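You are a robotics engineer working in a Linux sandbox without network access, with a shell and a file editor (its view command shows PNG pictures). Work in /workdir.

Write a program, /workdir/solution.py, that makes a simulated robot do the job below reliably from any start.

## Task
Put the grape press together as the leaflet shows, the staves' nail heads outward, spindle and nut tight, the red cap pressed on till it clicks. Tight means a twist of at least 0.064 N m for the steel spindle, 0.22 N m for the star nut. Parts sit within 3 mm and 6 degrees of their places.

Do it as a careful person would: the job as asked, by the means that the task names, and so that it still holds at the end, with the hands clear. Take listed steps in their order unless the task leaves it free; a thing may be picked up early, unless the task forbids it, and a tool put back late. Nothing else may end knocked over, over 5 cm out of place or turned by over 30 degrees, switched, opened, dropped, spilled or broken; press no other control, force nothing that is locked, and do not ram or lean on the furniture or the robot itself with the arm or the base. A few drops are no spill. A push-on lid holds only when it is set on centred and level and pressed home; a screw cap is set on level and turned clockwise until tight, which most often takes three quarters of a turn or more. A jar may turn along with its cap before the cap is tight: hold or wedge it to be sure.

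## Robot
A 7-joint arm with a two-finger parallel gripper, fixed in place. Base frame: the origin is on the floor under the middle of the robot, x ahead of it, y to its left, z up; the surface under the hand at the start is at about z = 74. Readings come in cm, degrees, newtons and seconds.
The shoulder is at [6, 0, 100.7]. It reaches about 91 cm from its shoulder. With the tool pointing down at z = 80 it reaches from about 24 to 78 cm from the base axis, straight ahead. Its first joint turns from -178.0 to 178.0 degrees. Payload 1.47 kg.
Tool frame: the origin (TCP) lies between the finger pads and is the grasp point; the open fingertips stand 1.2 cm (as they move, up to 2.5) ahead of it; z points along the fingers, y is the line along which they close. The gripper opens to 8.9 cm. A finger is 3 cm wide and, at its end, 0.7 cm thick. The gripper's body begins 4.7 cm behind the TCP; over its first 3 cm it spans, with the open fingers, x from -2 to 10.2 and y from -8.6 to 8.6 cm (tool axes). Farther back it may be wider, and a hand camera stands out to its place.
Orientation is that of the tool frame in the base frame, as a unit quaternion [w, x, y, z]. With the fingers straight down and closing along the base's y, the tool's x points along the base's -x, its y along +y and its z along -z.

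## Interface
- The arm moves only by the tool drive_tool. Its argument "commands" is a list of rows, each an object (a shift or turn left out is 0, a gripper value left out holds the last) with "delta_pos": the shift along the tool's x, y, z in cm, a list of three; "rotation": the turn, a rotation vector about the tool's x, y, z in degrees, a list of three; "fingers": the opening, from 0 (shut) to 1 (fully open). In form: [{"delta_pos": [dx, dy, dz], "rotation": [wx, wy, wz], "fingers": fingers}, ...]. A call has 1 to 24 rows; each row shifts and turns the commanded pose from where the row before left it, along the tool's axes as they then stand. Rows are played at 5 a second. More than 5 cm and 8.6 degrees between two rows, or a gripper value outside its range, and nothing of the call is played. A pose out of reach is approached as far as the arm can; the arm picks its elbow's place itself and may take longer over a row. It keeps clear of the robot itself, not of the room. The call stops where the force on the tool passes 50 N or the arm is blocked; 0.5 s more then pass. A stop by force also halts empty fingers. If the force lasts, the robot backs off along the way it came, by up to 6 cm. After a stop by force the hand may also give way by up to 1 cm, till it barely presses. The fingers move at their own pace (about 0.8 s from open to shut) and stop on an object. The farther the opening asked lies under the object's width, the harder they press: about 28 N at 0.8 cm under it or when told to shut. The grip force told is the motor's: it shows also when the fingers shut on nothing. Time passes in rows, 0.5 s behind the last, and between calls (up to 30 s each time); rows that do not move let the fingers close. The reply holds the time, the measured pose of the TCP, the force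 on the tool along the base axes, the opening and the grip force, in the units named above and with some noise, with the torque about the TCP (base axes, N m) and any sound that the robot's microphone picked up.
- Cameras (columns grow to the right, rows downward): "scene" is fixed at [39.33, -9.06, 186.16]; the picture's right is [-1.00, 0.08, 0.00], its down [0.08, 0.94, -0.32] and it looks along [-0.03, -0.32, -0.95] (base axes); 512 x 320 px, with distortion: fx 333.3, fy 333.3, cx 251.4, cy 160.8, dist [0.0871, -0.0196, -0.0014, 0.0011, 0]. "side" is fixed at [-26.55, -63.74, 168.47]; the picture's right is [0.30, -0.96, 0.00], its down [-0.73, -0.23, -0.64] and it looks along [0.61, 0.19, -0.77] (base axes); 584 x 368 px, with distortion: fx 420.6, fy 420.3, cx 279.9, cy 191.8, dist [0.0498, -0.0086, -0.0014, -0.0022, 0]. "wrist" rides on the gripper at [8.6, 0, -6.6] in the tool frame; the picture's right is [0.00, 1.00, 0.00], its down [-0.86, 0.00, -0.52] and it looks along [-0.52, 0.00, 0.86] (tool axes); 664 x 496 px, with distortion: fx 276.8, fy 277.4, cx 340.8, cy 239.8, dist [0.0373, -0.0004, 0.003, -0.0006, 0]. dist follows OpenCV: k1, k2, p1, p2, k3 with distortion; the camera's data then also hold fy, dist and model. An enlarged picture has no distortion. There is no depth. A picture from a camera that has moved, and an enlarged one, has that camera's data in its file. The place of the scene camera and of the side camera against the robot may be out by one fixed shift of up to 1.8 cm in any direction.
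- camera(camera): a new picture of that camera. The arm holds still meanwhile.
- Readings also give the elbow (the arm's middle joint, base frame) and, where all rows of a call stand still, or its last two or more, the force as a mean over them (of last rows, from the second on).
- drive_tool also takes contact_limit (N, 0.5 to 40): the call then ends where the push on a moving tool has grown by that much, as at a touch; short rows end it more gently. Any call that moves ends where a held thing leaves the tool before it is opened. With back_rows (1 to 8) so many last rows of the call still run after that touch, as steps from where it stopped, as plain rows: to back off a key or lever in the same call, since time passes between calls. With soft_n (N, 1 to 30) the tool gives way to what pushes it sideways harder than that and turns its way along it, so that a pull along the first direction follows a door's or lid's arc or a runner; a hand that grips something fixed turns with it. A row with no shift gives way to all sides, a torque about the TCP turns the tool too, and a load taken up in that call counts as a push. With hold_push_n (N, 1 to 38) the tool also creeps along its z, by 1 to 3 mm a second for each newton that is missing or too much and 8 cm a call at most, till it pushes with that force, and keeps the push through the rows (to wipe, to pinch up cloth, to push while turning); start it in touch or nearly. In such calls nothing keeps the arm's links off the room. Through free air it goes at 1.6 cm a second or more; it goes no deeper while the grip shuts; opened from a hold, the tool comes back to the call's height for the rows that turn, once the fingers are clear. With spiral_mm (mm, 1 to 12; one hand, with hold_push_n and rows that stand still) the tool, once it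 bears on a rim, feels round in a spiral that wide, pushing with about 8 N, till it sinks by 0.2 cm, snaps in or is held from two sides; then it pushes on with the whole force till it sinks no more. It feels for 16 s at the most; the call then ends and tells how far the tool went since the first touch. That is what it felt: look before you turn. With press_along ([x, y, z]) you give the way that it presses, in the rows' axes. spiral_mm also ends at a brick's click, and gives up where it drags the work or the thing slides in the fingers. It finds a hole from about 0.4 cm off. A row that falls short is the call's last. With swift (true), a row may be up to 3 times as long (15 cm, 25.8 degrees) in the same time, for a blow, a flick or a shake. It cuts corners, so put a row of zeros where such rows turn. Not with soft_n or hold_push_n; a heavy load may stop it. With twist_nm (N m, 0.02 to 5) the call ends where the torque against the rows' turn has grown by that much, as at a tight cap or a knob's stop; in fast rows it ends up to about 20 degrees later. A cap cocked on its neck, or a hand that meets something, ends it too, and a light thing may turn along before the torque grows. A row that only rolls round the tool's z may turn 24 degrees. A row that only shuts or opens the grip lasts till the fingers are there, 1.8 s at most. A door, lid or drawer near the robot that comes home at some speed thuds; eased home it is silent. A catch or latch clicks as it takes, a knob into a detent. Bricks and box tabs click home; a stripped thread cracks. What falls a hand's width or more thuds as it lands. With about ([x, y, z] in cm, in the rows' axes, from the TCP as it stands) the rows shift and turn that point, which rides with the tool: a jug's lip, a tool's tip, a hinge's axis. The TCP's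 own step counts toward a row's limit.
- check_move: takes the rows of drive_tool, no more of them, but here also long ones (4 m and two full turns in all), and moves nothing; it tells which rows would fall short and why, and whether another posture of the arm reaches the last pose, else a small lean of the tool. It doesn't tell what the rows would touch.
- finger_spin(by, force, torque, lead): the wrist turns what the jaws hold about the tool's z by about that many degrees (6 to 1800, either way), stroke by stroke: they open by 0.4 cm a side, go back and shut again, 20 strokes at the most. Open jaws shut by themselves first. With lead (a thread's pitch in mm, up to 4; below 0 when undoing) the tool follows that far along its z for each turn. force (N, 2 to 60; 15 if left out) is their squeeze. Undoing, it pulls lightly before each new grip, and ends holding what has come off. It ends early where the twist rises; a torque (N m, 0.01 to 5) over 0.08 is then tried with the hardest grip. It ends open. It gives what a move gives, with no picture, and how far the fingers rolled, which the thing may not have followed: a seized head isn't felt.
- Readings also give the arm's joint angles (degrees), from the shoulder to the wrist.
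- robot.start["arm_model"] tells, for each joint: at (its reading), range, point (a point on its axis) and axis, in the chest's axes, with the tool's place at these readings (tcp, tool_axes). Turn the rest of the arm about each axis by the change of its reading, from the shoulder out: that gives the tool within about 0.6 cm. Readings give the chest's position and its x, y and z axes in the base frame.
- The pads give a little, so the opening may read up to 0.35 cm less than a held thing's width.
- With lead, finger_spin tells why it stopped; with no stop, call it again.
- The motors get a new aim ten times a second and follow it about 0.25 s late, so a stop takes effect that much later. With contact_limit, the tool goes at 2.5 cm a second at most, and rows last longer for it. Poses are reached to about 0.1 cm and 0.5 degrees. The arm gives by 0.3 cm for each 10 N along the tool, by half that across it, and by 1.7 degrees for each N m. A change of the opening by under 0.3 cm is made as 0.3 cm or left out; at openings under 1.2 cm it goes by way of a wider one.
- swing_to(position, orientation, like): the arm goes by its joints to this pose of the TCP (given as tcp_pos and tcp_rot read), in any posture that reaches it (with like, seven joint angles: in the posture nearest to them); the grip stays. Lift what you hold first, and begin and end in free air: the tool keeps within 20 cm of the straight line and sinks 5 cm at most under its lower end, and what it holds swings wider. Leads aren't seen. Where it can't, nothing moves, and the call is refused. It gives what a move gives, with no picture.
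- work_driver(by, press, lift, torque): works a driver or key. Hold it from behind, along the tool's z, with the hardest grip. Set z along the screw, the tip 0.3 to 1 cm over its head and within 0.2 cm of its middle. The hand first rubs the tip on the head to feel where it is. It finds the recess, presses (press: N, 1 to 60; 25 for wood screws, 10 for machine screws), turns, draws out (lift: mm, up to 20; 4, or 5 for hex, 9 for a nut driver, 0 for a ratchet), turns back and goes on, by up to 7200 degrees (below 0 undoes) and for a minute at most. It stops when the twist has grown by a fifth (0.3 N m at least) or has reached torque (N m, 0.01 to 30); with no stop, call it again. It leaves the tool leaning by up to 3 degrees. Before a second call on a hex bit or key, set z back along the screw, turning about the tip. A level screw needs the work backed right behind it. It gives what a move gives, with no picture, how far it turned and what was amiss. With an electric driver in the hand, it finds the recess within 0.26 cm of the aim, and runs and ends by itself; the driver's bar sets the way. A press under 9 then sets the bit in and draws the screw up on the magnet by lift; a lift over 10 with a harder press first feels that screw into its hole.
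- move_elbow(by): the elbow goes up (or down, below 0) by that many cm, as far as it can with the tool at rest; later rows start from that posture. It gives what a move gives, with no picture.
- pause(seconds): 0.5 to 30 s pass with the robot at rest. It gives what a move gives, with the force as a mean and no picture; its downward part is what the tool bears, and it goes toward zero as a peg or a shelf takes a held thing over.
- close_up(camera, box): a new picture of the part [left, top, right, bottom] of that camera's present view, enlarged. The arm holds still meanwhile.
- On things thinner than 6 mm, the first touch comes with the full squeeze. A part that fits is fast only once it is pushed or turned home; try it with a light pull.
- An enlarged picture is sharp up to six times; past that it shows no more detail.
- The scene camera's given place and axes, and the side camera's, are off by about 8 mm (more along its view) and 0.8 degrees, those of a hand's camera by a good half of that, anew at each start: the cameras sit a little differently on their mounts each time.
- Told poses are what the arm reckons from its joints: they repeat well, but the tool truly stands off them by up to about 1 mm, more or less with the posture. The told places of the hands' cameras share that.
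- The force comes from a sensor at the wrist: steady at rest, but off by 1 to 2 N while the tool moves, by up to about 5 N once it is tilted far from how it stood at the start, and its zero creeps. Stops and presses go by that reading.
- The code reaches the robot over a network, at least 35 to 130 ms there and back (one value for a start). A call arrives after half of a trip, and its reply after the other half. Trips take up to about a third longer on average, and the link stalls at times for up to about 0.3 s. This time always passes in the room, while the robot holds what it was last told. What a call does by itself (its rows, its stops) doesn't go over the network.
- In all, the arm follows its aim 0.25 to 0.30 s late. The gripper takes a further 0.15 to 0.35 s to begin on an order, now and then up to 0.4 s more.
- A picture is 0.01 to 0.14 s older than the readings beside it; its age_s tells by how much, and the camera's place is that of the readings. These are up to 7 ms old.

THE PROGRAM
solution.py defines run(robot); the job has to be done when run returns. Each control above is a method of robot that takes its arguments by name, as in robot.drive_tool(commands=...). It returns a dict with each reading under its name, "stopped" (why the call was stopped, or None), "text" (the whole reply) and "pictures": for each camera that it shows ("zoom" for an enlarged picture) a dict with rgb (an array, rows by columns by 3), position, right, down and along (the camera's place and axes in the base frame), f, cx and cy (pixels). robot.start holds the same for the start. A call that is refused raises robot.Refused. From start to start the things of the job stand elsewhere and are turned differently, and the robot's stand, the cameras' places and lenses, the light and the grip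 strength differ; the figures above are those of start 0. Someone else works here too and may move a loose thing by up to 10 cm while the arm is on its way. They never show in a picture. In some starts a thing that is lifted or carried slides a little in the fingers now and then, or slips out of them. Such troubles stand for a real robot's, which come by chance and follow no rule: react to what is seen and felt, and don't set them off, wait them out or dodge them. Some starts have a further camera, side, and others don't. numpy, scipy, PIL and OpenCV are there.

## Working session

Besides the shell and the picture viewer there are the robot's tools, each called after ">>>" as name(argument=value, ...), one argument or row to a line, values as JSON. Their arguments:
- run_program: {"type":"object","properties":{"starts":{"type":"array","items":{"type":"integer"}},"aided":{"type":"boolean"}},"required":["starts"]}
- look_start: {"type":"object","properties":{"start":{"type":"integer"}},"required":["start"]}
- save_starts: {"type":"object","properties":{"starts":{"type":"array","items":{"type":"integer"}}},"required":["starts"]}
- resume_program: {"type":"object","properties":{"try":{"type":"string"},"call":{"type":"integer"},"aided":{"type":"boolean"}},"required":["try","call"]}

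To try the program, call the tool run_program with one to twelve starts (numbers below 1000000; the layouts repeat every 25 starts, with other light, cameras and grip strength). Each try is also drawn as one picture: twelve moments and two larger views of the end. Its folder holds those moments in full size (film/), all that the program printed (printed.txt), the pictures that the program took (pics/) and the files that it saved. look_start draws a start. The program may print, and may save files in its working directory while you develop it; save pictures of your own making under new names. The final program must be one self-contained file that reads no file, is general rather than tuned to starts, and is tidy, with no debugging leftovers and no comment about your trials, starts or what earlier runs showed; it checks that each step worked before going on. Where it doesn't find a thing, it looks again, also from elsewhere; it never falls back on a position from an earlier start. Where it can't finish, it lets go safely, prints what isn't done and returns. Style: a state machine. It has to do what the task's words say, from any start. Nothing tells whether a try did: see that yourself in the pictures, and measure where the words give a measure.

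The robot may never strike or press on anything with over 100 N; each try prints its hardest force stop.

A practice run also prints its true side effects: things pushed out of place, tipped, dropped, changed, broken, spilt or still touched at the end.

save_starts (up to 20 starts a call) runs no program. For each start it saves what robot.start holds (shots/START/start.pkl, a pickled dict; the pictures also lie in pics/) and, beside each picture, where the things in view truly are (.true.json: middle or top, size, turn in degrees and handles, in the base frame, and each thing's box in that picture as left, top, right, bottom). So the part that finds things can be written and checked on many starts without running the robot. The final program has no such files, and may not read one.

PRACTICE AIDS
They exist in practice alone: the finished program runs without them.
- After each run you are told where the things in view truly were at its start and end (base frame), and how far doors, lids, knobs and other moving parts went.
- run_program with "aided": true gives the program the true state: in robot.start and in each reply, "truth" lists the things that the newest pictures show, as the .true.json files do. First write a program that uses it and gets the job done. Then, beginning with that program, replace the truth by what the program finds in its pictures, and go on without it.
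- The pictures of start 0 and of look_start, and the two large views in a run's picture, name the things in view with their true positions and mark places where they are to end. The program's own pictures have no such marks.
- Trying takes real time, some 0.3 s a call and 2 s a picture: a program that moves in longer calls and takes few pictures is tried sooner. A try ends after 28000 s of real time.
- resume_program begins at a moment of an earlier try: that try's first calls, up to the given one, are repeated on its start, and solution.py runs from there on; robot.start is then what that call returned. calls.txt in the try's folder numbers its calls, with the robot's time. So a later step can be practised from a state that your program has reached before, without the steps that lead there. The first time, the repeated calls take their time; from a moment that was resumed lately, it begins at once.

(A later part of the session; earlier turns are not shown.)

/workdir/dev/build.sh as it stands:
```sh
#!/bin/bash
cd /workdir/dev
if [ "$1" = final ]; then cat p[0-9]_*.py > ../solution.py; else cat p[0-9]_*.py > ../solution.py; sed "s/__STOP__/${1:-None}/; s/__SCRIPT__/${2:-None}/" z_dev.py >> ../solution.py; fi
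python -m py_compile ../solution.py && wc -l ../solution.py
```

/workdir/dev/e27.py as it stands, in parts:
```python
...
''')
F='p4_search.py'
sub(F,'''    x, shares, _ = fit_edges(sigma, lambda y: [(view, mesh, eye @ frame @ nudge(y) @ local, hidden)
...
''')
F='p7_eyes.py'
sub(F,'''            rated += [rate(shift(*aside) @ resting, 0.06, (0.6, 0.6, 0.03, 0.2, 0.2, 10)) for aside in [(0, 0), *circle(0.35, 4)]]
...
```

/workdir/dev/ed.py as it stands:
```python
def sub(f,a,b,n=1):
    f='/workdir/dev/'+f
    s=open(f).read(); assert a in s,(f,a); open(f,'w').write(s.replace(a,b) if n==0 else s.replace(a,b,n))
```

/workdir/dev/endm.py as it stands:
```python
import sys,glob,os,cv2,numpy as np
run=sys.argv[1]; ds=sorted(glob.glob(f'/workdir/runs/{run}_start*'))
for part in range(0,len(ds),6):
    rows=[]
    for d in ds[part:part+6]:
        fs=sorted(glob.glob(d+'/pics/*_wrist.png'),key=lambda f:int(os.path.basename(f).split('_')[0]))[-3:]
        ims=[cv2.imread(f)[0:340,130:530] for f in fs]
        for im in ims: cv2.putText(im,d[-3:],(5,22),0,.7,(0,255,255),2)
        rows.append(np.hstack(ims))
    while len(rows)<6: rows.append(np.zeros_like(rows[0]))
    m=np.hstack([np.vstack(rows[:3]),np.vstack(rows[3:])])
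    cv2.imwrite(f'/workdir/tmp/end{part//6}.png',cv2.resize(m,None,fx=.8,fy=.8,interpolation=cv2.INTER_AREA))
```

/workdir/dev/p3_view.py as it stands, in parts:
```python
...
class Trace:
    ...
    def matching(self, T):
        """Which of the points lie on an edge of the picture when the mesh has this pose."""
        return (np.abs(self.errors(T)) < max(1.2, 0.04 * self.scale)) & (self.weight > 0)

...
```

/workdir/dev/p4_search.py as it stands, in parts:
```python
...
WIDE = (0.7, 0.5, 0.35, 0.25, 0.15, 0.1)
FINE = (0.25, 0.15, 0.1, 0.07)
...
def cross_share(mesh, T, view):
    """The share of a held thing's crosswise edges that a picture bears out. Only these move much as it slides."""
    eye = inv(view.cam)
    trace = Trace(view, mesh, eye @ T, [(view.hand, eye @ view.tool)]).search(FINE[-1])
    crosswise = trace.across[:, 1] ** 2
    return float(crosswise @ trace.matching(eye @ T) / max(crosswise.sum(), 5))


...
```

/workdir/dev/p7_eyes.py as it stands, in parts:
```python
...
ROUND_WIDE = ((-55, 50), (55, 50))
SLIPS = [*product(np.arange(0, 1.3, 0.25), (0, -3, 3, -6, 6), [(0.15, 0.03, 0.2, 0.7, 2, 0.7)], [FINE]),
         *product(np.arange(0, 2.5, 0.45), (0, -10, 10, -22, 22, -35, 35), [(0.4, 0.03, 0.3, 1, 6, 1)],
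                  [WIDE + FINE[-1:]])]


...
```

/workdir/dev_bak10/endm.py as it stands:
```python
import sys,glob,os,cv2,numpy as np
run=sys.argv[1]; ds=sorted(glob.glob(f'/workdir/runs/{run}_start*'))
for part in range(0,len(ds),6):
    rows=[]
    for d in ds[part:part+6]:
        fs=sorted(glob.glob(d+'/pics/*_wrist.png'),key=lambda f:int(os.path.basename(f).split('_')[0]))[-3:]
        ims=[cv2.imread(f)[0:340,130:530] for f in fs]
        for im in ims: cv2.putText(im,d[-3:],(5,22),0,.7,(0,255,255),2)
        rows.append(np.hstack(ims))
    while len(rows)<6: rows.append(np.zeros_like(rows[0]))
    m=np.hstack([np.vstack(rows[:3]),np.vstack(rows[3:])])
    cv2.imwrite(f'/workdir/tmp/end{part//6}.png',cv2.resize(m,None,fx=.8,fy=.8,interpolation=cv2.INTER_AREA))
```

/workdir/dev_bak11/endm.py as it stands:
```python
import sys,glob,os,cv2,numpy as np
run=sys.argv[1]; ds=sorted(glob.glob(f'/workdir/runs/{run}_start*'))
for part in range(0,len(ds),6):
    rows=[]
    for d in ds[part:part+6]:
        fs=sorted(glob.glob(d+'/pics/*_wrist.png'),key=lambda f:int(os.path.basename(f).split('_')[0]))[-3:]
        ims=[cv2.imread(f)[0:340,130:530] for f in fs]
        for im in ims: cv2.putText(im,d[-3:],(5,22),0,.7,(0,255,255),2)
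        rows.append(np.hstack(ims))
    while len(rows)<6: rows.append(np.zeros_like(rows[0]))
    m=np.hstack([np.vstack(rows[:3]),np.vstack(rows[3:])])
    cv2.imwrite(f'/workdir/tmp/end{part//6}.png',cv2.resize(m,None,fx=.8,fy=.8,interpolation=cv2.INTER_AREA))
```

View /workdir/tmp/m.png

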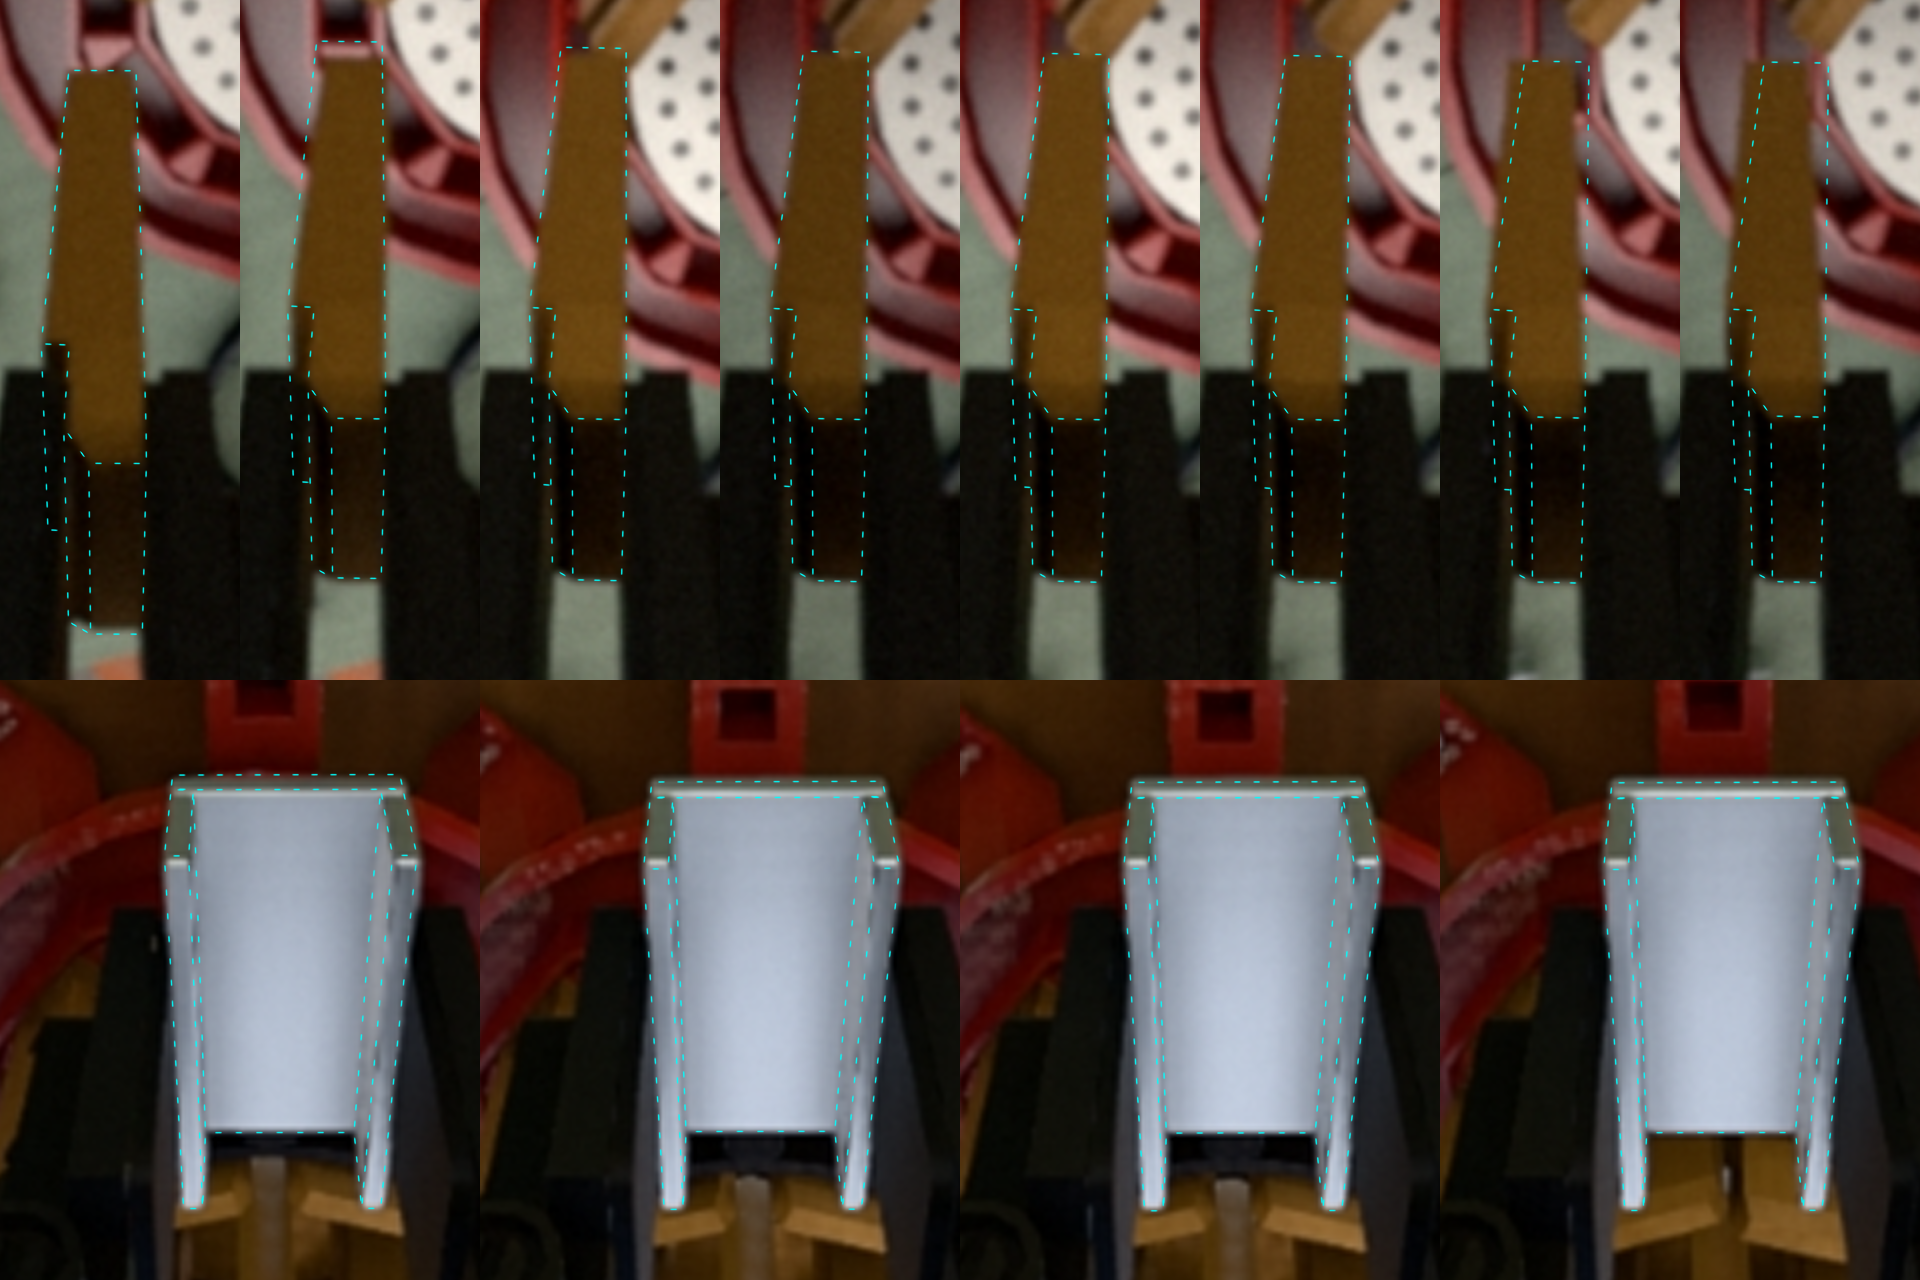

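```bash
cd /workdir/dev && python - <<'E'
from ed import sub
sub('p4_search.py','return float(crosswise @ trace.matching(eye @ T) / max(crosswise.sum(), 5))','return float(crosswise @ (trace.matching(eye @ T) * trace.weight) / max(crosswise.sum(), 5))')
sub('p7_eyes.py','''SLIPS = [*product(np.arange(0, 1.3, 0.25), (0, -3, 3, -6, 6), [(0.15, 0.03, 0.2, 0.7, 2, 0.7)], [FINE]),
         *product(np.arange(0, 2.5, 0.45), (0, -10, 10, -22, 22, -35, 35), [(0.4, 0.03, 0.3, 1, 6, 1)],
                  [WIDE + FINE[-1:]])]
''','''# guesses of how a load has moved between the pads: slide, swing, and the spread and the reaches of the fit from there
SLIPS = [*product(np.arange(0, 1.3, 0.25), (0, -3, 3, -6, 6), [(0.15, 0.03, 0.2, 0.7, 2, 0.7)], [FINE]),
         *product(np.arange(0, 2.5, 0.45), (0, -10, 10, -22, 22, -35, 35), [(0.4, 0.03, 0.3, 1, 6, 1)],
                  [WIDE + FINE[-1:]])]
''')
E
python t77.py; ./build.sh final; cd ..; awk 'length>120' solution.py | wc -l; cp solution.py final_d.py; rm -rf dev_bak13; mkdir dev_bak13; cp dev/p[0-9]_*.py dev_bak13/
```

```text
[ 0.135 -0.114 -0.01 ]
255 False [-0.06  0.    0.01] [ 0.1 -0.3 -0. ]
261 False [-0.13  0.01  0.77] [-0.5  1.6  0.1]
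268 False [-0.16  0.02  0.78] [-0.9  1.   0.2]
274 False [-0.18  0.03  0.79] [-1.2  0.6  0.2]
280 False [-0.2   0.03  0.8 ] [-1.3  0.4  0.1]
286 False [-0.22  0.03  0.81] [-1.4  0.2  0.1]
293 False [-0.22  0.02  0.81] [-1.4 -0.6  0. ]
299 False [-0.22  0.02  0.82] [-1.3 -0.7 -0. ]
[-0.443  0.225 -0.825]
734 False [0.1  0.01 0.74] [-0.   3.5 -0.2]
740 False [0.12 0.01 0.63] [-0.   5.4 -0.2]
746 False [0.11 0.02 0.63] [-0.1  5.1 -0.3]
777 False [0.11 0.02 0.63] [-0.1  5.3 -0.3]
2435 ../solution.py
0
```

>>> run_program(
  starts=[322,323,325,326,327,328,329,330,331,332,333,334],
)

```text
start 322: the program ran to its end; ended at 1284 s after 712 calls; force stops 0; side effects: none; picture: runs/049_start322/film.png
truly, at the start (base frame, cm): press pan middle [70.0, 1.5, 78.3], turned 89.0 degrees; oak stave middle [50.3, 27.5, 79.2], turned -89.0 degrees; oak stave middle [55.3, 27.5, 79.2], turned -89.0 degrees; oak stave middle [60.3, 27.6, 79.2], turned -89.0 degrees; oak stave middle [65.3, 27.7, 79.2], turned -89.0 degrees; oak stave middle [70.3, 27.8, 79.2], turned -89.0 degrees; oak stave middle [50.4, 22.5, 79.2], turned -89.0 degrees; oak stave middle [55.4, 22.5, 79.2], turned -89.0 degrees; oak stave middle [60.4, 22.6, 79.2], turned -89.0 degrees; oak stave middle [65.4, 22.7, 79.2], turned -89.0 degrees; oak stave middle [70.4, 22.8, 79.2], turned -89.0 degrees; drain grid middle [72.4, -27.2, 75.7], turned -113.0 degrees; iron hoop middle [47.6, 6.8, 74.7], turned -81.0 degrees; pressing board middle [59.2, -29.1, 78.0], turned 94.0 degrees; pressing board middle [70.6, -46.8, 78.0], turned -24.0 degrees; thrust plate middle [43.9, -16.2, 74.5], turned -8.0 degrees
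truly, at the end (base frame, cm): press pan middle [67.8, 1.6, 78.3], turned 89.0 degrees; oak stave middle [72.4, -6.8, 85.4], turned 53.0 degrees; oak stave middle [69.4, -8.8, 85.4], turned 17.0 degrees; oak stave middle [65.9, -8.7, 85.4], turned -19.0 degrees; oak stave middle [63.0, -6.6, 85.4], turned -55.0 degrees; oak stave middle [61.9, -3.1, 85.4], turned -91.0 degrees; oak stave middle [73.6, -3.4, 85.4], turned 89.0 degrees; oak stave middle [72.5, 0.0, 85.4], turned 125.0 degrees; oak stave middle [69.6, 2.2, 85.4], turned 161.0 degrees; oak stave middle [66.1, 2.3, 85.4], turned -162.0 degrees; oak stave middle [63.1, 0.2, 85.4], turned -127.0 degrees; drain grid middle [67.8, -3.3, 82.7], turned -137.0 degrees; iron hoop middle [67.8, -3.3, 88.9], turned -91.0 degrees; pressing board middle [70.5, -3.4, 86.6], turned -91.0 degrees; pressing board middle [65.1, -3.3, 86.6], turned 89.0 degrees; thrust plate middle [67.8, -3.3, 91.1], turned -25.0 degrees
Trouble in 'grasp': the fingers missed the drain grid
Trouble in 'grasp': it slipped out of the fingers
Trouble in 'carry': it slipped out of the fingers
The press is put together.

start 323: the program ran to its end; ended at 977 s after 573 calls; force stops 0; side effects: none; picture: runs/049_start323/film.png
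truly, at the start (base frame, cm): press pan middle [43.7, 46.2, 78.3], turned -53.0 degrees; oak stave middle [9.5, 53.2, 79.2], turned -46.0 degrees; oak stave middle [13.1, 56.7, 79.2], turned -46.0 degrees; oak stave middle [16.7, 60.1, 79.2], turned -46.0 degrees; oak stave middle [20.3, 63.6, 79.2], turned -46.0 degrees; oak stave middle [23.9, 67.1, 79.2], turned -46.0 degrees; oak stave middle [13.0, 49.6, 79.2], turned -46.0 degrees; oak stave middle [16.6, 53.1, 79.2], turned -46.0 degrees; oak stave middle [20.2, 56.5, 79.2], turned -46.0 degrees; oak stave middle [23.8, 60.0, 79.2], turned -46.0 degrees; oak stave middle [27.4, 63.4, 79.2], turned -46.0 degrees; drain grid middle [61.1, 30.6, 75.7], turned -55.0 degrees; iron hoop middle [24.2, 35.7, 74.7], turned -41.0 degrees; pressing board middle [51.8, 20.0, 78.0], turned -79.0 degrees; pressing board middle [73.9, 23.3, 78.0], turned 27.0 degrees; thrust plate middle [38.9, 27.4, 74.5], turned 132.0 degrees
truly, at the end (base frame, cm): press pan middle [43.7, 46.2, 78.3], turned -53.0 degrees; oak stave middle [42.4, 55.7, 85.4], turned 163.0 degrees; oak stave middle [38.8, 55.6, 85.4], turned -161.0 degrees; oak stave middle [35.9, 53.4, 85.4], turned -125.0 degrees; oak stave middle [34.9, 50.0, 85.4], turned -89.0 degrees; oak stave middle [36.1, 46.6, 85.4], turned -53.0 degrees; oak stave middle [45.3, 53.6, 85.4], turned 127.0 degrees; oak stave middle [46.5, 50.2, 85.4], turned 91.0 degrees; oak stave middle [45.5, 46.8, 85.4], turned 55.0 degrees; oak stave middle [42.6, 44.6, 85.4], turned 19.0 degrees; oak stave middle [39.0, 44.5, 85.4], turned -17.0 degrees; drain grid middle [40.7, 50.2, 82.7], turned -27.0 degrees; iron hoop middle [40.8, 50.1, 88.9], turned -52.0 degrees; pressing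 board middle [42.9, 51.8, 86.6], turned -52.0 degrees; pressing board middle [38.6, 48.5, 86.6], turned 127.0 degrees; thrust plate middle [40.7, 50.1, 91.1], turned 140.0 degrees
The press is put together.

start 325: the program ran to its end; ended at 1193 s after 658 calls; force stops 0; side effects: none; picture: runs/049_start325/film.png
truly, at the start (base frame, cm): press pan middle [51.2, -43.7, 78.3], turned -134.0 degrees; oak stave middle [60.5, -13.8, 79.2], turned -135.0 degrees; oak stave middle [64.0, -17.3, 79.2], turned -135.0 degrees; oak stave middle [67.5, -20.9, 79.2], turned -135.0 degrees; oak stave middle [71.1, -24.4, 79.2], turned -135.0 degrees; oak stave middle [74.6, -27.9, 79.2], turned -135.0 degrees; oak stave middle [56.9, -17.3, 79.2], turned -135.0 degrees; oak stave middle [60.5, -20.9, 79.2], turned -135.0 degrees; oak stave middle [64.0, -24.4, 79.2], turned -135.0 degrees; oak stave middle [67.5, -27.9, 79.2], turned -135.0 degrees; oak stave middle [71.1, -31.5, 79.2], turned -135.0 degrees; drain grid middle [33.7, -68.9, 75.7], turned 89.0 degrees; iron hoop middle [42.9, -25.2, 74.7], turned -131.0 degrees; pressing board middle [27.0, -56.5, 78.0], turned -133.0 degrees; pressing board middle [22.4, -81.0, 78.0], turned -168.0 degrees; thrust plate middle [29.1, -39.1, 74.5], turned -119.0 degrees
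truly, at the end (base frame, cm): press pan middle [51.2, -43.7, 78.3], turned -134.0 degrees; oak stave middle [60.3, -40.9, 85.4], turned 82.0 degrees; oak stave middle [59.7, -37.5, 85.4], turned 118.0 degrees; oak stave middle [57.1, -34.9, 85.4], turned 154.0 degrees; oak stave middle [53.6, -34.4, 85.4], turned -170.0 degrees; oak stave middle [50.4, -36.1, 85.4], turned -134.0 degrees; oak stave middle [58.8, -44.2, 85.4], turned 46.0 degrees; oak stave middle [55.6, -45.9, 85.4], turned 11.0 degrees; oak stave middle [52.1, -45.4, 85.4], turned -25.0 degrees; oak stave middle [49.5, -42.9, 85.4], turned -62.0 degrees; oak stave middle [48.9, -39.4, 85.4], turned -98.0 degrees; drain grid middle [54.7, -40.2, 82.7], turned 116.0 degrees; iron hoop middle [54.5, -40.2, 88.9], turned -134.0 degrees; pressing board middle [56.5, -42.2, 86.6], turned -134.0 degrees; pressing board middle [52.7, -38.3, 86.6], turned 47.0 degrees; thrust plate middle [54.6, -40.3, 91.1], turned -113.0 degrees
Trouble in 'carry': it slipped out of the fingers
The press is put together.

start 326: the program ran to its end; ended at 1750 s after 908 calls; force stops 0; side effects: none; picture: runs/049_start326/film.png
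truly, at the start (base frame, cm): press pan middle [58.0, 45.8, 78.3], turned -50.0 degrees; oak stave middle [20.7, 54.4, 79.2], turned -27.0 degrees; oak stave middle [23.0, 58.8, 79.2], turned -27.0 degrees; oak stave middle [25.3, 63.2, 79.2], turned -27.0 degrees; oak stave middle [27.6, 67.7, 79.2], turned -27.0 degrees; oak stave middle [29.9, 72.1, 79.2], turned -27.0 degrees; oak stave middle [25.1, 52.1, 79.2], turned -27.0 degrees; oak stave middle [27.4, 56.5, 79.2], turned -27.0 degrees; oak stave middle [29.7, 60.9, 79.2], turned -27.0 degrees; oak stave middle [32.0, 65.4, 79.2], turned -27.0 degrees; oak stave middle [34.3, 69.8, 79.2], turned -27.0 degrees; drain grid middle [81.8, 34.7, 75.7], turned -44.0 degrees; iron hoop middle [35.6, 39.4, 74.7], turned -48.0 degrees; pressing board middle [69.9, 19.9, 78.0], turned -34.0 degrees; pressing board middle [88.3, 19.7, 78.0], turned 31.0 degrees; thrust plate middle [49.7, 31.0, 74.5], turned -53.0 degrees
truly, at the end (base frame, cm): press pan middle [52.7, 40.5, 78.3], turned -49.0 degrees; oak stave middle [50.8, 49.8, 85.4], turned 167.0 degrees; oak stave middle [47.2, 49.5, 85.4], turned -157.0 degrees; oak stave middle [44.5, 47.1, 85.4], turned -121.0 degrees; oak stave middle [43.7, 43.6, 85.4], turned -85.0 degrees; oak stave middle [45.1, 40.3, 85.4], turned -50.0 degrees; oak stave middle [53.9, 48.0, 85.4], turned 131.0 degrees; oak stave middle [55.3, 44.7, 85.4], turned 95.0 degrees; oak stave middle [54.5, 41.2, 85.4], turned 59.0 degrees; oak stave middle [51.8, 38.8, 85.4], turned 23.0 degrees; oak stave middle [48.2, 38.5, 85.4], turned -13.0 degrees; drain grid middle [49.6, 44.1, 82.7], turned -33.0 degrees; iron hoop middle [49.4, 44.2, 88.9], turned -49.0 degrees; pressing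 board middle [51.6, 46.0, 86.6], turned -49.0 degrees; pressing board middle [47.6, 42.4, 86.6], turned 131.0 degrees; thrust plate middle [49.5, 44.2, 91.1], turned -54.0 degrees
Trouble in 'carry': it slipped out of the fingers
Trouble in 'carry': it slipped out of the fingers
The press is put together.

start 327: the program ran to its end; ended at 1092 s after 638 calls; force stops 0; side effects: none; picture: runs/049_start327/film.png
truly, at the start (base frame, cm): press pan middle [68.0, 2.5, 78.3], turned -95.0 degrees; oak stave middle [47.5, 29.2, 79.2], turned -80.0 degrees; oak stave middle [52.4, 30.1, 79.2], turned -80.0 degrees; oak stave middle [57.4, 30.9, 79.2], turned -80.0 degrees; oak stave middle [62.3, 31.8, 79.2], turned -80.0 degrees; oak stave middle [67.2, 32.6, 79.2], turned -80.0 degrees; oak stave middle [48.3, 24.3, 79.2], turned -80.0 degrees; oak stave middle [53.3, 25.1, 79.2], turned -80.0 degrees; oak stave middle [58.2, 26.0, 79.2], turned -80.0 degrees; oak stave middle [63.1, 26.8, 79.2], turned -80.0 degrees; oak stave middle [68.1, 27.7, 79.2], turned -80.0 degrees; drain grid middle [72.2, -24.9, 75.7], turned -110.0 degrees; iron hoop middle [47.8, 4.9, 74.7], turned -87.0 degrees; pressing board middle [57.9, -21.1, 78.0], turned -89.0 degrees; pressing board middle [72.4, -41.6, 78.0], turned 128.0 degrees; thrust plate middle [50.4, -29.6, 74.5], turned 13.0 degrees
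truly, at the end (base frame, cm): press pan middle [68.0, 2.5, 78.3], turned -95.0 degrees; oak stave middle [73.4, 10.4, 85.4], turned 121.0 degrees; oak stave middle [70.7, 12.8, 85.4], turned 157.0 degrees; oak stave middle [67.1, 13.1, 85.4], turned -167.0 degrees; oak stave middle [64.0, 11.2, 85.4], turned -131.0 degrees; oak stave middle [62.6, 7.9, 85.4], turned -95.0 degrees; oak stave middle [74.2, 6.9, 85.4], turned 85.0 degrees; oak stave middle [72.8, 3.6, 85.4], turned 49.0 degrees; oak stave middle [69.7, 1.7, 85.4], turned 13.0 degrees; oak stave middle [66.1, 2.1, 85.4], turned -23.0 degrees; oak stave middle [63.4, 4.4, 85.4], turned -59.0 degrees; drain grid middle [68.4, 7.4, 82.7], turned -62.0 degrees; iron hoop middle [68.4, 7.3, 88.9], turned -95.0 degrees; pressing board middle [71.2, 7.3, 86.6], turned -95.0 degrees; pressing board middle [65.7, 7.8, 86.6], turned 85.0 degrees; thrust plate middle [68.4, 7.4, 91.1], turned 38.0 degrees
The press is put together.

start 328: the program ran to its end; ended at 1134 s after 628 calls; force stops 0; side effects: none; picture: runs/049_start328/film.png
truly, at the start (base frame, cm): press pan middle [49.7, 42.0, 78.3], turned -52.0 degrees; oak stave middle [19.3, 59.1, 79.2], turned -62.0 degrees; oak stave middle [23.7, 61.4, 79.2], turned -62.0 degrees; oak stave middle [28.1, 63.8, 79.2], turned -62.0 degrees; oak stave middle [32.5, 66.1, 79.2], turned -62.0 degrees; oak stave middle [36.9, 68.5, 79.2], turned -62.0 degrees; oak stave middle [21.6, 54.7, 79.2], turned -62.0 degrees; oak stave middle [26.0, 57.0, 79.2], turned -62.0 degrees; oak stave middle [30.4, 59.4, 79.2], turned -62.0 degrees; oak stave middle [34.9, 61.7, 79.2], turned -62.0 degrees; oak stave middle [39.3,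 64.1, 79.2], turned -62.0 degrees; drain grid middle [73.5, 26.4, 75.7], turned -58.0 degrees; iron hoop middle [31.2, 30.3, 74.7], turned -37.0 degrees; pressing board middle [68.1, -0.4, 78.0], turned -28.0 degrees; pressing board middle [82.1, 14.9, 78.0], turned -152.0 degrees; thrust plate middle [61.6, 21.3, 74.5], turned 129.0 degrees
truly, at the end (base frame, cm): press pan middle [49.7, 42.0, 78.3], turned -52.0 degrees; oak stave middle [52.5, 46.0, 85.4], turned 92.0 degrees; oak stave middle [44.7, 51.3, 85.4], turned -160.0 degrees; oak stave middle [41.9, 49.1, 85.4], turned -124.0 degrees; oak stave middle [40.9, 45.7, 85.4], turned -88.0 degrees; oak stave middle [42.1, 42.3, 85.4], turned -52.0 degrees; oak stave middle [51.3, 49.4, 85.4], turned 128.0 degrees; oak stave middle [48.3, 51.4, 85.4], turned 164.0 degrees; oak stave middle [51.5, 42.6, 85.4], turned 57.0 degrees; oak stave middle [48.7, 40.4, 85.4], turned 21.0 degrees; oak stave middle [45.1, 40.3, 85.4], turned -16.0 degrees; drain grid middle [46.6, 45.9, 82.7], turned -31.0 degrees; iron hoop middle [46.7, 45.9, 88.9], turned 128.0 degrees; pressing board middle [48.8, 47.6, 86.6], turned -53.0 degrees; pressing board middle [44.6, 44.3, 86.6], turned 128.0 degrees; thrust plate middle [46.7, 45.9, 91.1], turned 136.0 degrees
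Trouble in 'grasp': the fingers missed the spout
The press is put together.

start 329: the program ran to its end; ended at 1481 s after 820 calls; force stops 0; side effects: none; picture: runs/049_start329/film.png
truly, at the start (base frame, cm): press pan middle [57.5, 6.4, 78.3], turned -94.0 degrees; oak stave middle [47.0, 41.0, 79.2], turned -80.0 degrees; oak stave middle [51.9, 41.9, 79.2], turned -80.0 degrees; oak stave middle [56.8, 42.8, 79.2], turned -80.0 degrees; oak stave middle [61.7, 43.7, 79.2], turned -80.0 degrees; oak stave middle [66.7, 44.6, 79.2], turned -80.0 degrees; oak stave middle [47.9, 36.1, 79.2], turned -80.0 degrees; oak stave middle [52.8, 37.0, 79.2], turned -80.0 degrees; oak stave middle [57.7, 37.9, 79.2], turned -80.0 degrees; oak stave middle [62.6, 38.8, 79.2], turned -80.0 degrees; oak stave middle [67.6, 39.7, 79.2], turned -80.0 degrees; drain grid middle [67.6, -23.6, 75.7], turned -87.0 degrees; iron hoop middle [38.2, 17.5, 74.7], turned -86.0 degrees; pressing board middle [54.7, -19.2, 78.0], turned -157.0 degrees; pressing board middle [56.0, -32.8, 78.0], turned -123.0 degrees; thrust plate middle [39.7, -1.6, 74.5], turned -75.0 degrees
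truly, at the end (base frame, cm): press pan middle [57.5, 6.4, 78.3], turned -94.0 degrees; oak stave middle [62.7, 14.4, 85.4], turned 122.0 degrees; oak stave middle [60.0, 16.7, 85.4], turned 157.0 degrees; oak stave middle [56.4, 16.9, 85.4], turned -167.0 degrees; oak stave middle [53.4, 15.1, 85.4], turned -130.0 degrees; oak stave middle [53.0, 8.2, 85.4], turned -58.0 degrees; oak stave middle [63.6, 11.0, 85.4], turned 87.0 degrees; oak stave middle [62.3, 7.6, 85.4], turned 51.0 degrees; oak stave middle [59.3, 5.7, 85.4], turned 15.0 degrees; oak stave middle [55.7, 5.9, 85.4], turned -22.0 degrees; oak stave middle [52.1, 11.7, 85.4], turned -94.0 degrees; drain grid middle [57.9, 11.4, 82.7], turned -40.0 degrees; iron hoop middle [57.7, 11.3, 88.9], turned -95.0 degrees; pressing board middle [60.5, 11.2, 86.6], turned -93.0 degrees; pressing board middle [55.1, 11.6, 86.6], turned 86.0 degrees; thrust plate middle [57.8, 11.3, 91.1], turned -70.0 degrees
Trouble in 'withdraw': the stave does not go in
The press is put together.

start 330: the program ran to its end; ended at 1200 s after 668 calls; force stops 0; side effects: none; picture: runs/049_start330/film.png
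truly, at the start (base frame, cm): press pan middle [46.4, 49.7, 78.3], turned -44.0 degrees; oak stave middle [18.6, 57.7, 79.2], turned -45.0 degrees; oak stave middle [22.2, 61.3, 79.2], turned -45.0 degrees; oak stave middle [25.7, 64.8, 79.2], turned -45.0 degrees; oak stave middle [29.2, 68.4, 79.2], turned -45.0 degrees; oak stave middle [32.8, 71.9, 79.2], turned -45.0 degrees; oak stave middle [22.2, 54.2, 79.2], turned -45.0 degrees; oak stave middle [25.7, 57.7, 79.2], turned -45.0 degrees; oak stave middle [29.2, 61.3, 79.2], turned -45.0 degrees; oak stave middle [32.8, 64.8, 79.2], turned -45.0 degrees; oak stave middle [36.3, 68.4, 79.2], turned -45.0 degrees; drain grid middle [68.2, 30.5, 75.7], turned -111.0 degrees; iron hoop middle [28.7, 39.4, 74.7], turned -37.0 degrees; pressing board middle [61.1, 22.0, 78.0], turned -41.0 degrees; pressing board middle [71.9, 7.7, 78.0], turned -132.0 degrees; thrust plate middle [46.0, 28.3, 74.5], turned -65.0 degrees
truly, at the end (base frame, cm): press pan middle [44.3, 47.4, 78.3], turned -45.0 degrees; oak stave middle [41.8, 56.6, 85.4], turned 171.0 degrees; oak stave middle [38.2, 56.0, 85.4], turned -153.0 degrees; oak stave middle [35.7, 53.5, 85.4], turned -117.0 degrees; oak stave middle [35.1, 50.0, 85.4], turned -81.0 degrees; oak stave middle [36.8, 46.8, 85.4], turned -45.0 degrees; oak stave middle [45.0, 55.0, 85.4], turned 136.0 degrees; oak stave middle [46.6, 51.8, 85.4], turned 99.0 degrees; oak stave middle [46.0, 48.3, 85.4], turned 63.0 degrees; oak stave middle [43.5, 45.7, 85.4], turned 27.0 degrees; oak stave middle [40.0, 45.1, 85.4], turned -8.0 degrees; drain grid middle [40.9, 50.9, 82.7], turned -55.0 degrees; iron hoop middle [40.9, 50.8, 88.9], turned -44.0 degrees; pressing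 board middle [42.8, 52.8, 86.6], turned -44.0 degrees; pressing board middle [39.0, 49.0, 86.6], turned 135.0 degrees; thrust plate middle [40.9, 50.9, 91.1], turned -72.0 degrees
The press is put together.

start 331: the program ran to its end; ended at 1335 s after 695 calls; force stops 0; side effects: none; picture: runs/049_start331/film.png
truly, at the start (base frame, cm): press pan middle [62.1, 0.8, 78.3], turned -87.0 degrees; oak stave middle [44.6, 30.2, 79.2], turned -90.0 degrees; oak stave middle [49.6, 30.2, 79.2], turned -90.0 degrees; oak stave middle [54.6, 30.2, 79.2], turned -90.0 degrees; oak stave middle [59.6, 30.3, 79.2], turned -90.0 degrees; oak stave middle [64.6, 30.3, 79.2], turned -90.0 degrees; oak stave middle [44.7, 25.2, 79.2], turned -90.0 degrees; oak stave middle [49.7, 25.2, 79.2], turned -90.0 degrees; oak stave middle [54.7, 25.2, 79.2], turned -90.0 degrees; oak stave middle [59.7, 25.3, 79.2], turned -90.0 degrees; oak stave middle [64.7, 25.3, 79.2], turned -90.0 degrees; drain grid middle [62.5, -23.9, 75.7], turned 112.0 degrees; iron hoop middle [40.2, 8.0, 74.7], turned -80.0 degrees; pressing board middle [43.8, -26.1, 78.0], turned -177.0 degrees; pressing board middle [59.5, -39.4, 78.0], turned 84.0 degrees; thrust plate middle [44.5, -16.1, 74.5], turned -79.0 degrees
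truly, at the end (base frame, cm): press pan middle [62.1, 0.8, 78.3], turned -87.0 degrees; oak stave middle [67.6, 6.1, 85.4], turned 93.0 degrees; oak stave middle [66.7, 2.6, 85.4], turned 58.0 degrees; oak stave middle [63.9, 0.3, 85.4], turned 21.0 degrees; oak stave middle [60.3, 0.1, 85.4], turned -14.0 degrees; oak stave middle [57.4, 2.1, 85.4], turned -51.0 degrees; oak stave middle [56.1, 5.4, 85.4], turned -87.0 degrees; oak stave middle [66.3, 9.4, 85.4], turned 129.0 degrees; oak stave middle [63.3, 11.3, 85.4], turned 165.0 degrees; oak stave middle [59.7, 11.1, 85.4], turned -158.0 degrees; oak stave middle [56.9, 8.9, 85.4], turned -123.0 degrees; drain grid middle [61.8, 5.7, 82.7], turned 146.0 degrees; iron hoop middle [61.8, 5.7, 88.9], turned -87.0 degrees; pressing board middle [64.5, 5.9, 86.6], turned -86.0 degrees; pressing board middle [59.1, 5.6, 86.6], turned 94.0 degrees; thrust plate middle [61.9, 5.7, 91.1], turned -46.0 degrees
Trouble in 'carry': it slipped out of the fingers
Trouble in 'prepare': there is no way to grip the stave yet
The press is put together.

start 332: the program ran to its end; ended at 1020 s after 615 calls; force stops 0; side effects: none; picture: runs/049_start332/film.png
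truly, at the start (base frame, cm): press pan middle [60.2, -6.5, 78.3], turned -97.0 degrees; oak stave middle [40.3, 24.1, 79.2], turned -86.0 degrees; oak stave middle [45.3, 24.5, 79.2], turned -86.0 degrees; oak stave middle [50.3, 24.9, 79.2], turned -86.0 degrees; oak stave middle [55.3, 25.3, 79.2], turned -86.0 degrees; oak stave middle [60.3, 25.7, 79.2], turned -86.0 degrees; oak stave middle [40.7, 19.1, 79.2], turned -86.0 degrees; oak stave middle [45.7, 19.5, 79.2], turned -86.0 degrees; oak stave middle [50.7, 19.9, 79.2], turned -86.0 degrees; oak stave middle [55.7, 20.3, 79.2], turned -86.0 degrees; oak stave middle [60.6, 20.7, 79.2], turned -86.0 degrees; drain grid middle [59.9, -44.5, 75.7], turned 65.0 degrees; iron hoop middle [35.1, -3.5, 74.7], turned 1.0 degrees; pressing board middle [30.1, -38.2, 78.0], turned 40.0 degrees; pressing board middle [68.7, -31.3, 78.0], turned 23.0 degrees; thrust plate middle [36.1, -16.5, 74.5], turned 2.0 degrees
truly, at the end (base frame, cm): press pan middle [60.2, -6.5, 78.3], turned -97.0 degrees; oak stave middle [65.9, 1.2, 85.4], turned 119.0 degrees; oak stave middle [63.3, 3.6, 85.4], turned 155.0 degrees; oak stave middle [59.7, 4.0, 85.4], turned -168.0 degrees; oak stave middle [56.5, 2.3, 85.4], turned -133.0 degrees; oak stave middle [55.0, -1.0, 85.4], turned -97.0 degrees; oak stave middle [66.6, -2.4, 85.4], turned 83.0 degrees; oak stave middle [65.1, -5.6, 85.4], turned 47.0 degrees; oak stave middle [61.9, -7.3, 85.4], turned 11.0 degrees; oak stave middle [58.4, -6.9, 85.4], turned -25.0 degrees; oak stave middle [55.8, -4.5, 85.4], turned -61.0 degrees; drain grid middle [60.9, -1.7, 82.7], turned 89.0 degrees; iron hoop middle [60.9, -1.6, 88.9], turned 84.0 degrees; pressing board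 middle [63.5, -2.0, 86.6], turned -97.0 degrees; pressing board middle [58.3, -1.2, 86.6], turned 83.0 degrees; thrust plate middle [60.9, -1.7, 91.1], turned 30.0 degrees
The press is put together.

start 333: the program ran to its end; ended at 938 s after 552 calls; force stops 0; side effects: none; picture: runs/049_start333/film.png
truly, at the start (base frame, cm): press pan middle [68.7, 1.3, 78.3], turned -91.0 degrees; oak stave middle [47.1, 28.5, 79.2], turned -92.0 degrees; oak stave middle [52.1, 28.3, 79.2], turned -92.0 degrees; oak stave middle [57.1, 28.1, 79.2], turned -92.0 degrees; oak stave middle [62.1, 28.0, 79.2], turned -92.0 degrees; oak stave middle [67.1, 27.8, 79.2], turned -92.0 degrees; oak stave middle [46.9, 23.5, 79.2], turned -92.0 degrees; oak stave middle [51.9, 23.3, 79.2], turned -92.0 degrees; oak stave middle [56.9, 23.1, 79.2], turned -92.0 degrees; oak stave middle [61.9, 23.0, 79.2], turned -92.0 degrees; oak stave middle [66.9, 22.8, 79.2], turned -92.0 degrees; drain grid middle [74.6, -34.1, 75.7], turned -86.0 degrees; iron hoop middle [48.5, 8.0, 74.7], turned -83.0 degrees; pressing board middle [49.2, -28.8, 78.0], turned 13.0 degrees; pressing board middle [60.4, -43.4, 78.0], turned 91.0 degrees; thrust plate middle [53.1, -9.4, 74.5], turned -111.0 degrees
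truly, at the end (base frame, cm): press pan middle [68.7, 1.3, 78.3], turned -91.0 degrees; oak stave middle [73.5, 9.5, 85.4], turned 125.0 degrees; oak stave middle [70.7, 11.6, 85.4], turned 161.0 degrees; oak stave middle [67.1, 11.7, 85.4], turned -163.0 degrees; oak stave middle [64.2, 9.7, 85.4], turned -127.0 degrees; oak stave middle [63.0, 6.3, 85.4], turned -92.0 degrees; oak stave middle [74.6, 6.0, 85.4], turned 89.0 degrees; oak stave middle [73.4, 2.6, 85.4], turned 52.0 degrees; oak stave middle [70.4, 0.6, 85.4], turned 17.0 degrees; oak stave middle [66.9, 0.7, 85.4], turned -19.0 degrees; oak stave middle [64.0, 2.8, 85.4], turned -55.0 degrees; drain grid middle [68.8, 6.2, 82.7], turned -58.0 degrees; iron hoop middle [68.8, 6.2, 88.9], turned -91.0 degrees; pressing board middle [71.6, 6.1, 86.6], turned -92.0 degrees; pressing board middle [66.2, 6.2, 86.6], turned 89.0 degrees; thrust plate middle [68.8, 6.2, 91.1], turned -110.0 degrees
The press is put together.

start 334: the program ran to its end; ended at 1069 s after 629 calls; force stops 0; side effects: none; picture: runs/049_start334/film.png
truly, at the start (base frame, cm): press pan middle [39.5, 47.7, 78.3], turned -44.0 degrees; oak stave middle [8.6, 60.7, 79.2], turned -47.0 degrees; oak stave middle [12.3, 64.1, 79.2], turned -47.0 degrees; oak stave middle [15.9, 67.5, 79.2], turned -47.0 degrees; oak stave middle [19.6, 71.0, 79.2], turned -47.0 degrees; oak stave middle [23.2, 74.4, 79.2], turned -47.0 degrees; oak stave middle [12.0, 57.1, 79.2], turned -47.0 degrees; oak stave middle [15.7, 60.5, 79.2], turned -47.0 degrees; oak stave middle [19.3, 63.9, 79.2], turned -47.0 degrees; oak stave middle [23.0, 67.3, 79.2], turned -47.0 degrees; oak stave middle [26.6, 70.7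, 79.2], turned -47.0 degrees; drain grid middle [65.0, 31.1, 75.7], turned -50.0 degrees; iron hoop middle [21.3, 39.0, 74.7], turned -41.0 degrees; pressing board middle [55.7, 25.5, 78.0], turned -41.0 degrees; pressing board middle [75.1, 20.1, 78.0], turned -1.0 degrees; thrust plate middle [35.1, 20.0, 74.5], turned 166.0 degrees
truly, at the end (base frame, cm): press pan middle [39.6, 47.7, 78.3], turned -44.0 degrees; oak stave middle [36.9, 56.9, 85.4], turned 172.0 degrees; oak stave middle [33.3, 56.3, 85.4], turned -152.0 degrees; oak stave middle [30.9, 53.7, 85.4], turned -116.0 degrees; oak stave middle [30.3, 50.1, 85.4], turned -80.0 degrees; oak stave middle [31.9, 47.0, 85.4], turned -44.0 degrees; oak stave middle [40.1, 55.2, 85.4], turned 136.0 degrees; oak stave middle [41.7, 52.1, 85.4], turned 100.0 degrees; oak stave middle [41.3, 48.6, 85.4], turned 64.0 degrees; oak stave middle [38.7, 46.0, 85.4], turned 28.0 degrees; oak stave middle [35.2, 45.4, 85.4], turned -8.0 degrees; drain grid middle [36.1, 51.1, 82.7], turned 6.0 degrees; iron hoop middle [36.0, 51.1, 88.9], turned -45.0 degrees; pressing board middle [38.0, 53.0, 86.6], turned -44.0 degrees; pressing board middle [34.1, 49.2, 86.6], turned 136.0 degrees; thrust plate middle [36.0, 51.0, 91.1], turned -170.0 degrees
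Trouble in 'carry': it slipped out of the fingers
The press is put together.
```

```bash
cd /workdir && python dev/endm.py 049; for s in 326 329; do grep camera runs/049_start$s/calls.txt | awk '{printf "%d ", $2}'; echo; done
```

```text
6 9 15 26 30 35 59 64 103 116 131 141 152 160 172 188 195 212 335 342 352 366 376 395 403 416 433 442 447 461 473 478 492 502 507 520 536 547 553 567 578 584 595 609 620 630 640 650 663 674 685 689 695 712 722 731 746 756 767 771 778 796 806 816 822 826 830 853 864 875 882 894 908 918 936 943 948 951 957 984 990 995 998 1004 1032 1038 1042 1045 1049 1052 1055 1068 1072 1078 1104 1116 1128 1132 1138 1160 1170 1185 1190 1194 1200 1209 1220 1230 1235 1239 1245 1264 1277 1398 1403 1413 1440 1445 1456 1466 1471 1475 1479 1515 1528 1538 1542 1548 1568 1581 1587 1591 1597 1604 1609 1615 1651 1660 1673 1677 1681 1701 1712 1731 1734 1738 1742 
8 11 16 27 31 35 55 60 96 112 241 257 267 281 290 307 314 327 342 352 357 371 382 386 400 413 425 437 448 453 464 477 492 503 510 521 532 542 548 558 573 582 592 602 617 627 634 645 659 674 687 702 716 730 742 758 767 784 796 809 815 819 822 841 851 861 867 878 888 899 909 922 928 946 963 981 998 1016 1033 1051 1064 1078 1088 1098 1103 1114 1242 1249 1260 1297 1303 1313 1323 1329 1333 1338 1371 1384 1394 1397 1404 1425 1441 1462 1465 1470 1474 
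```

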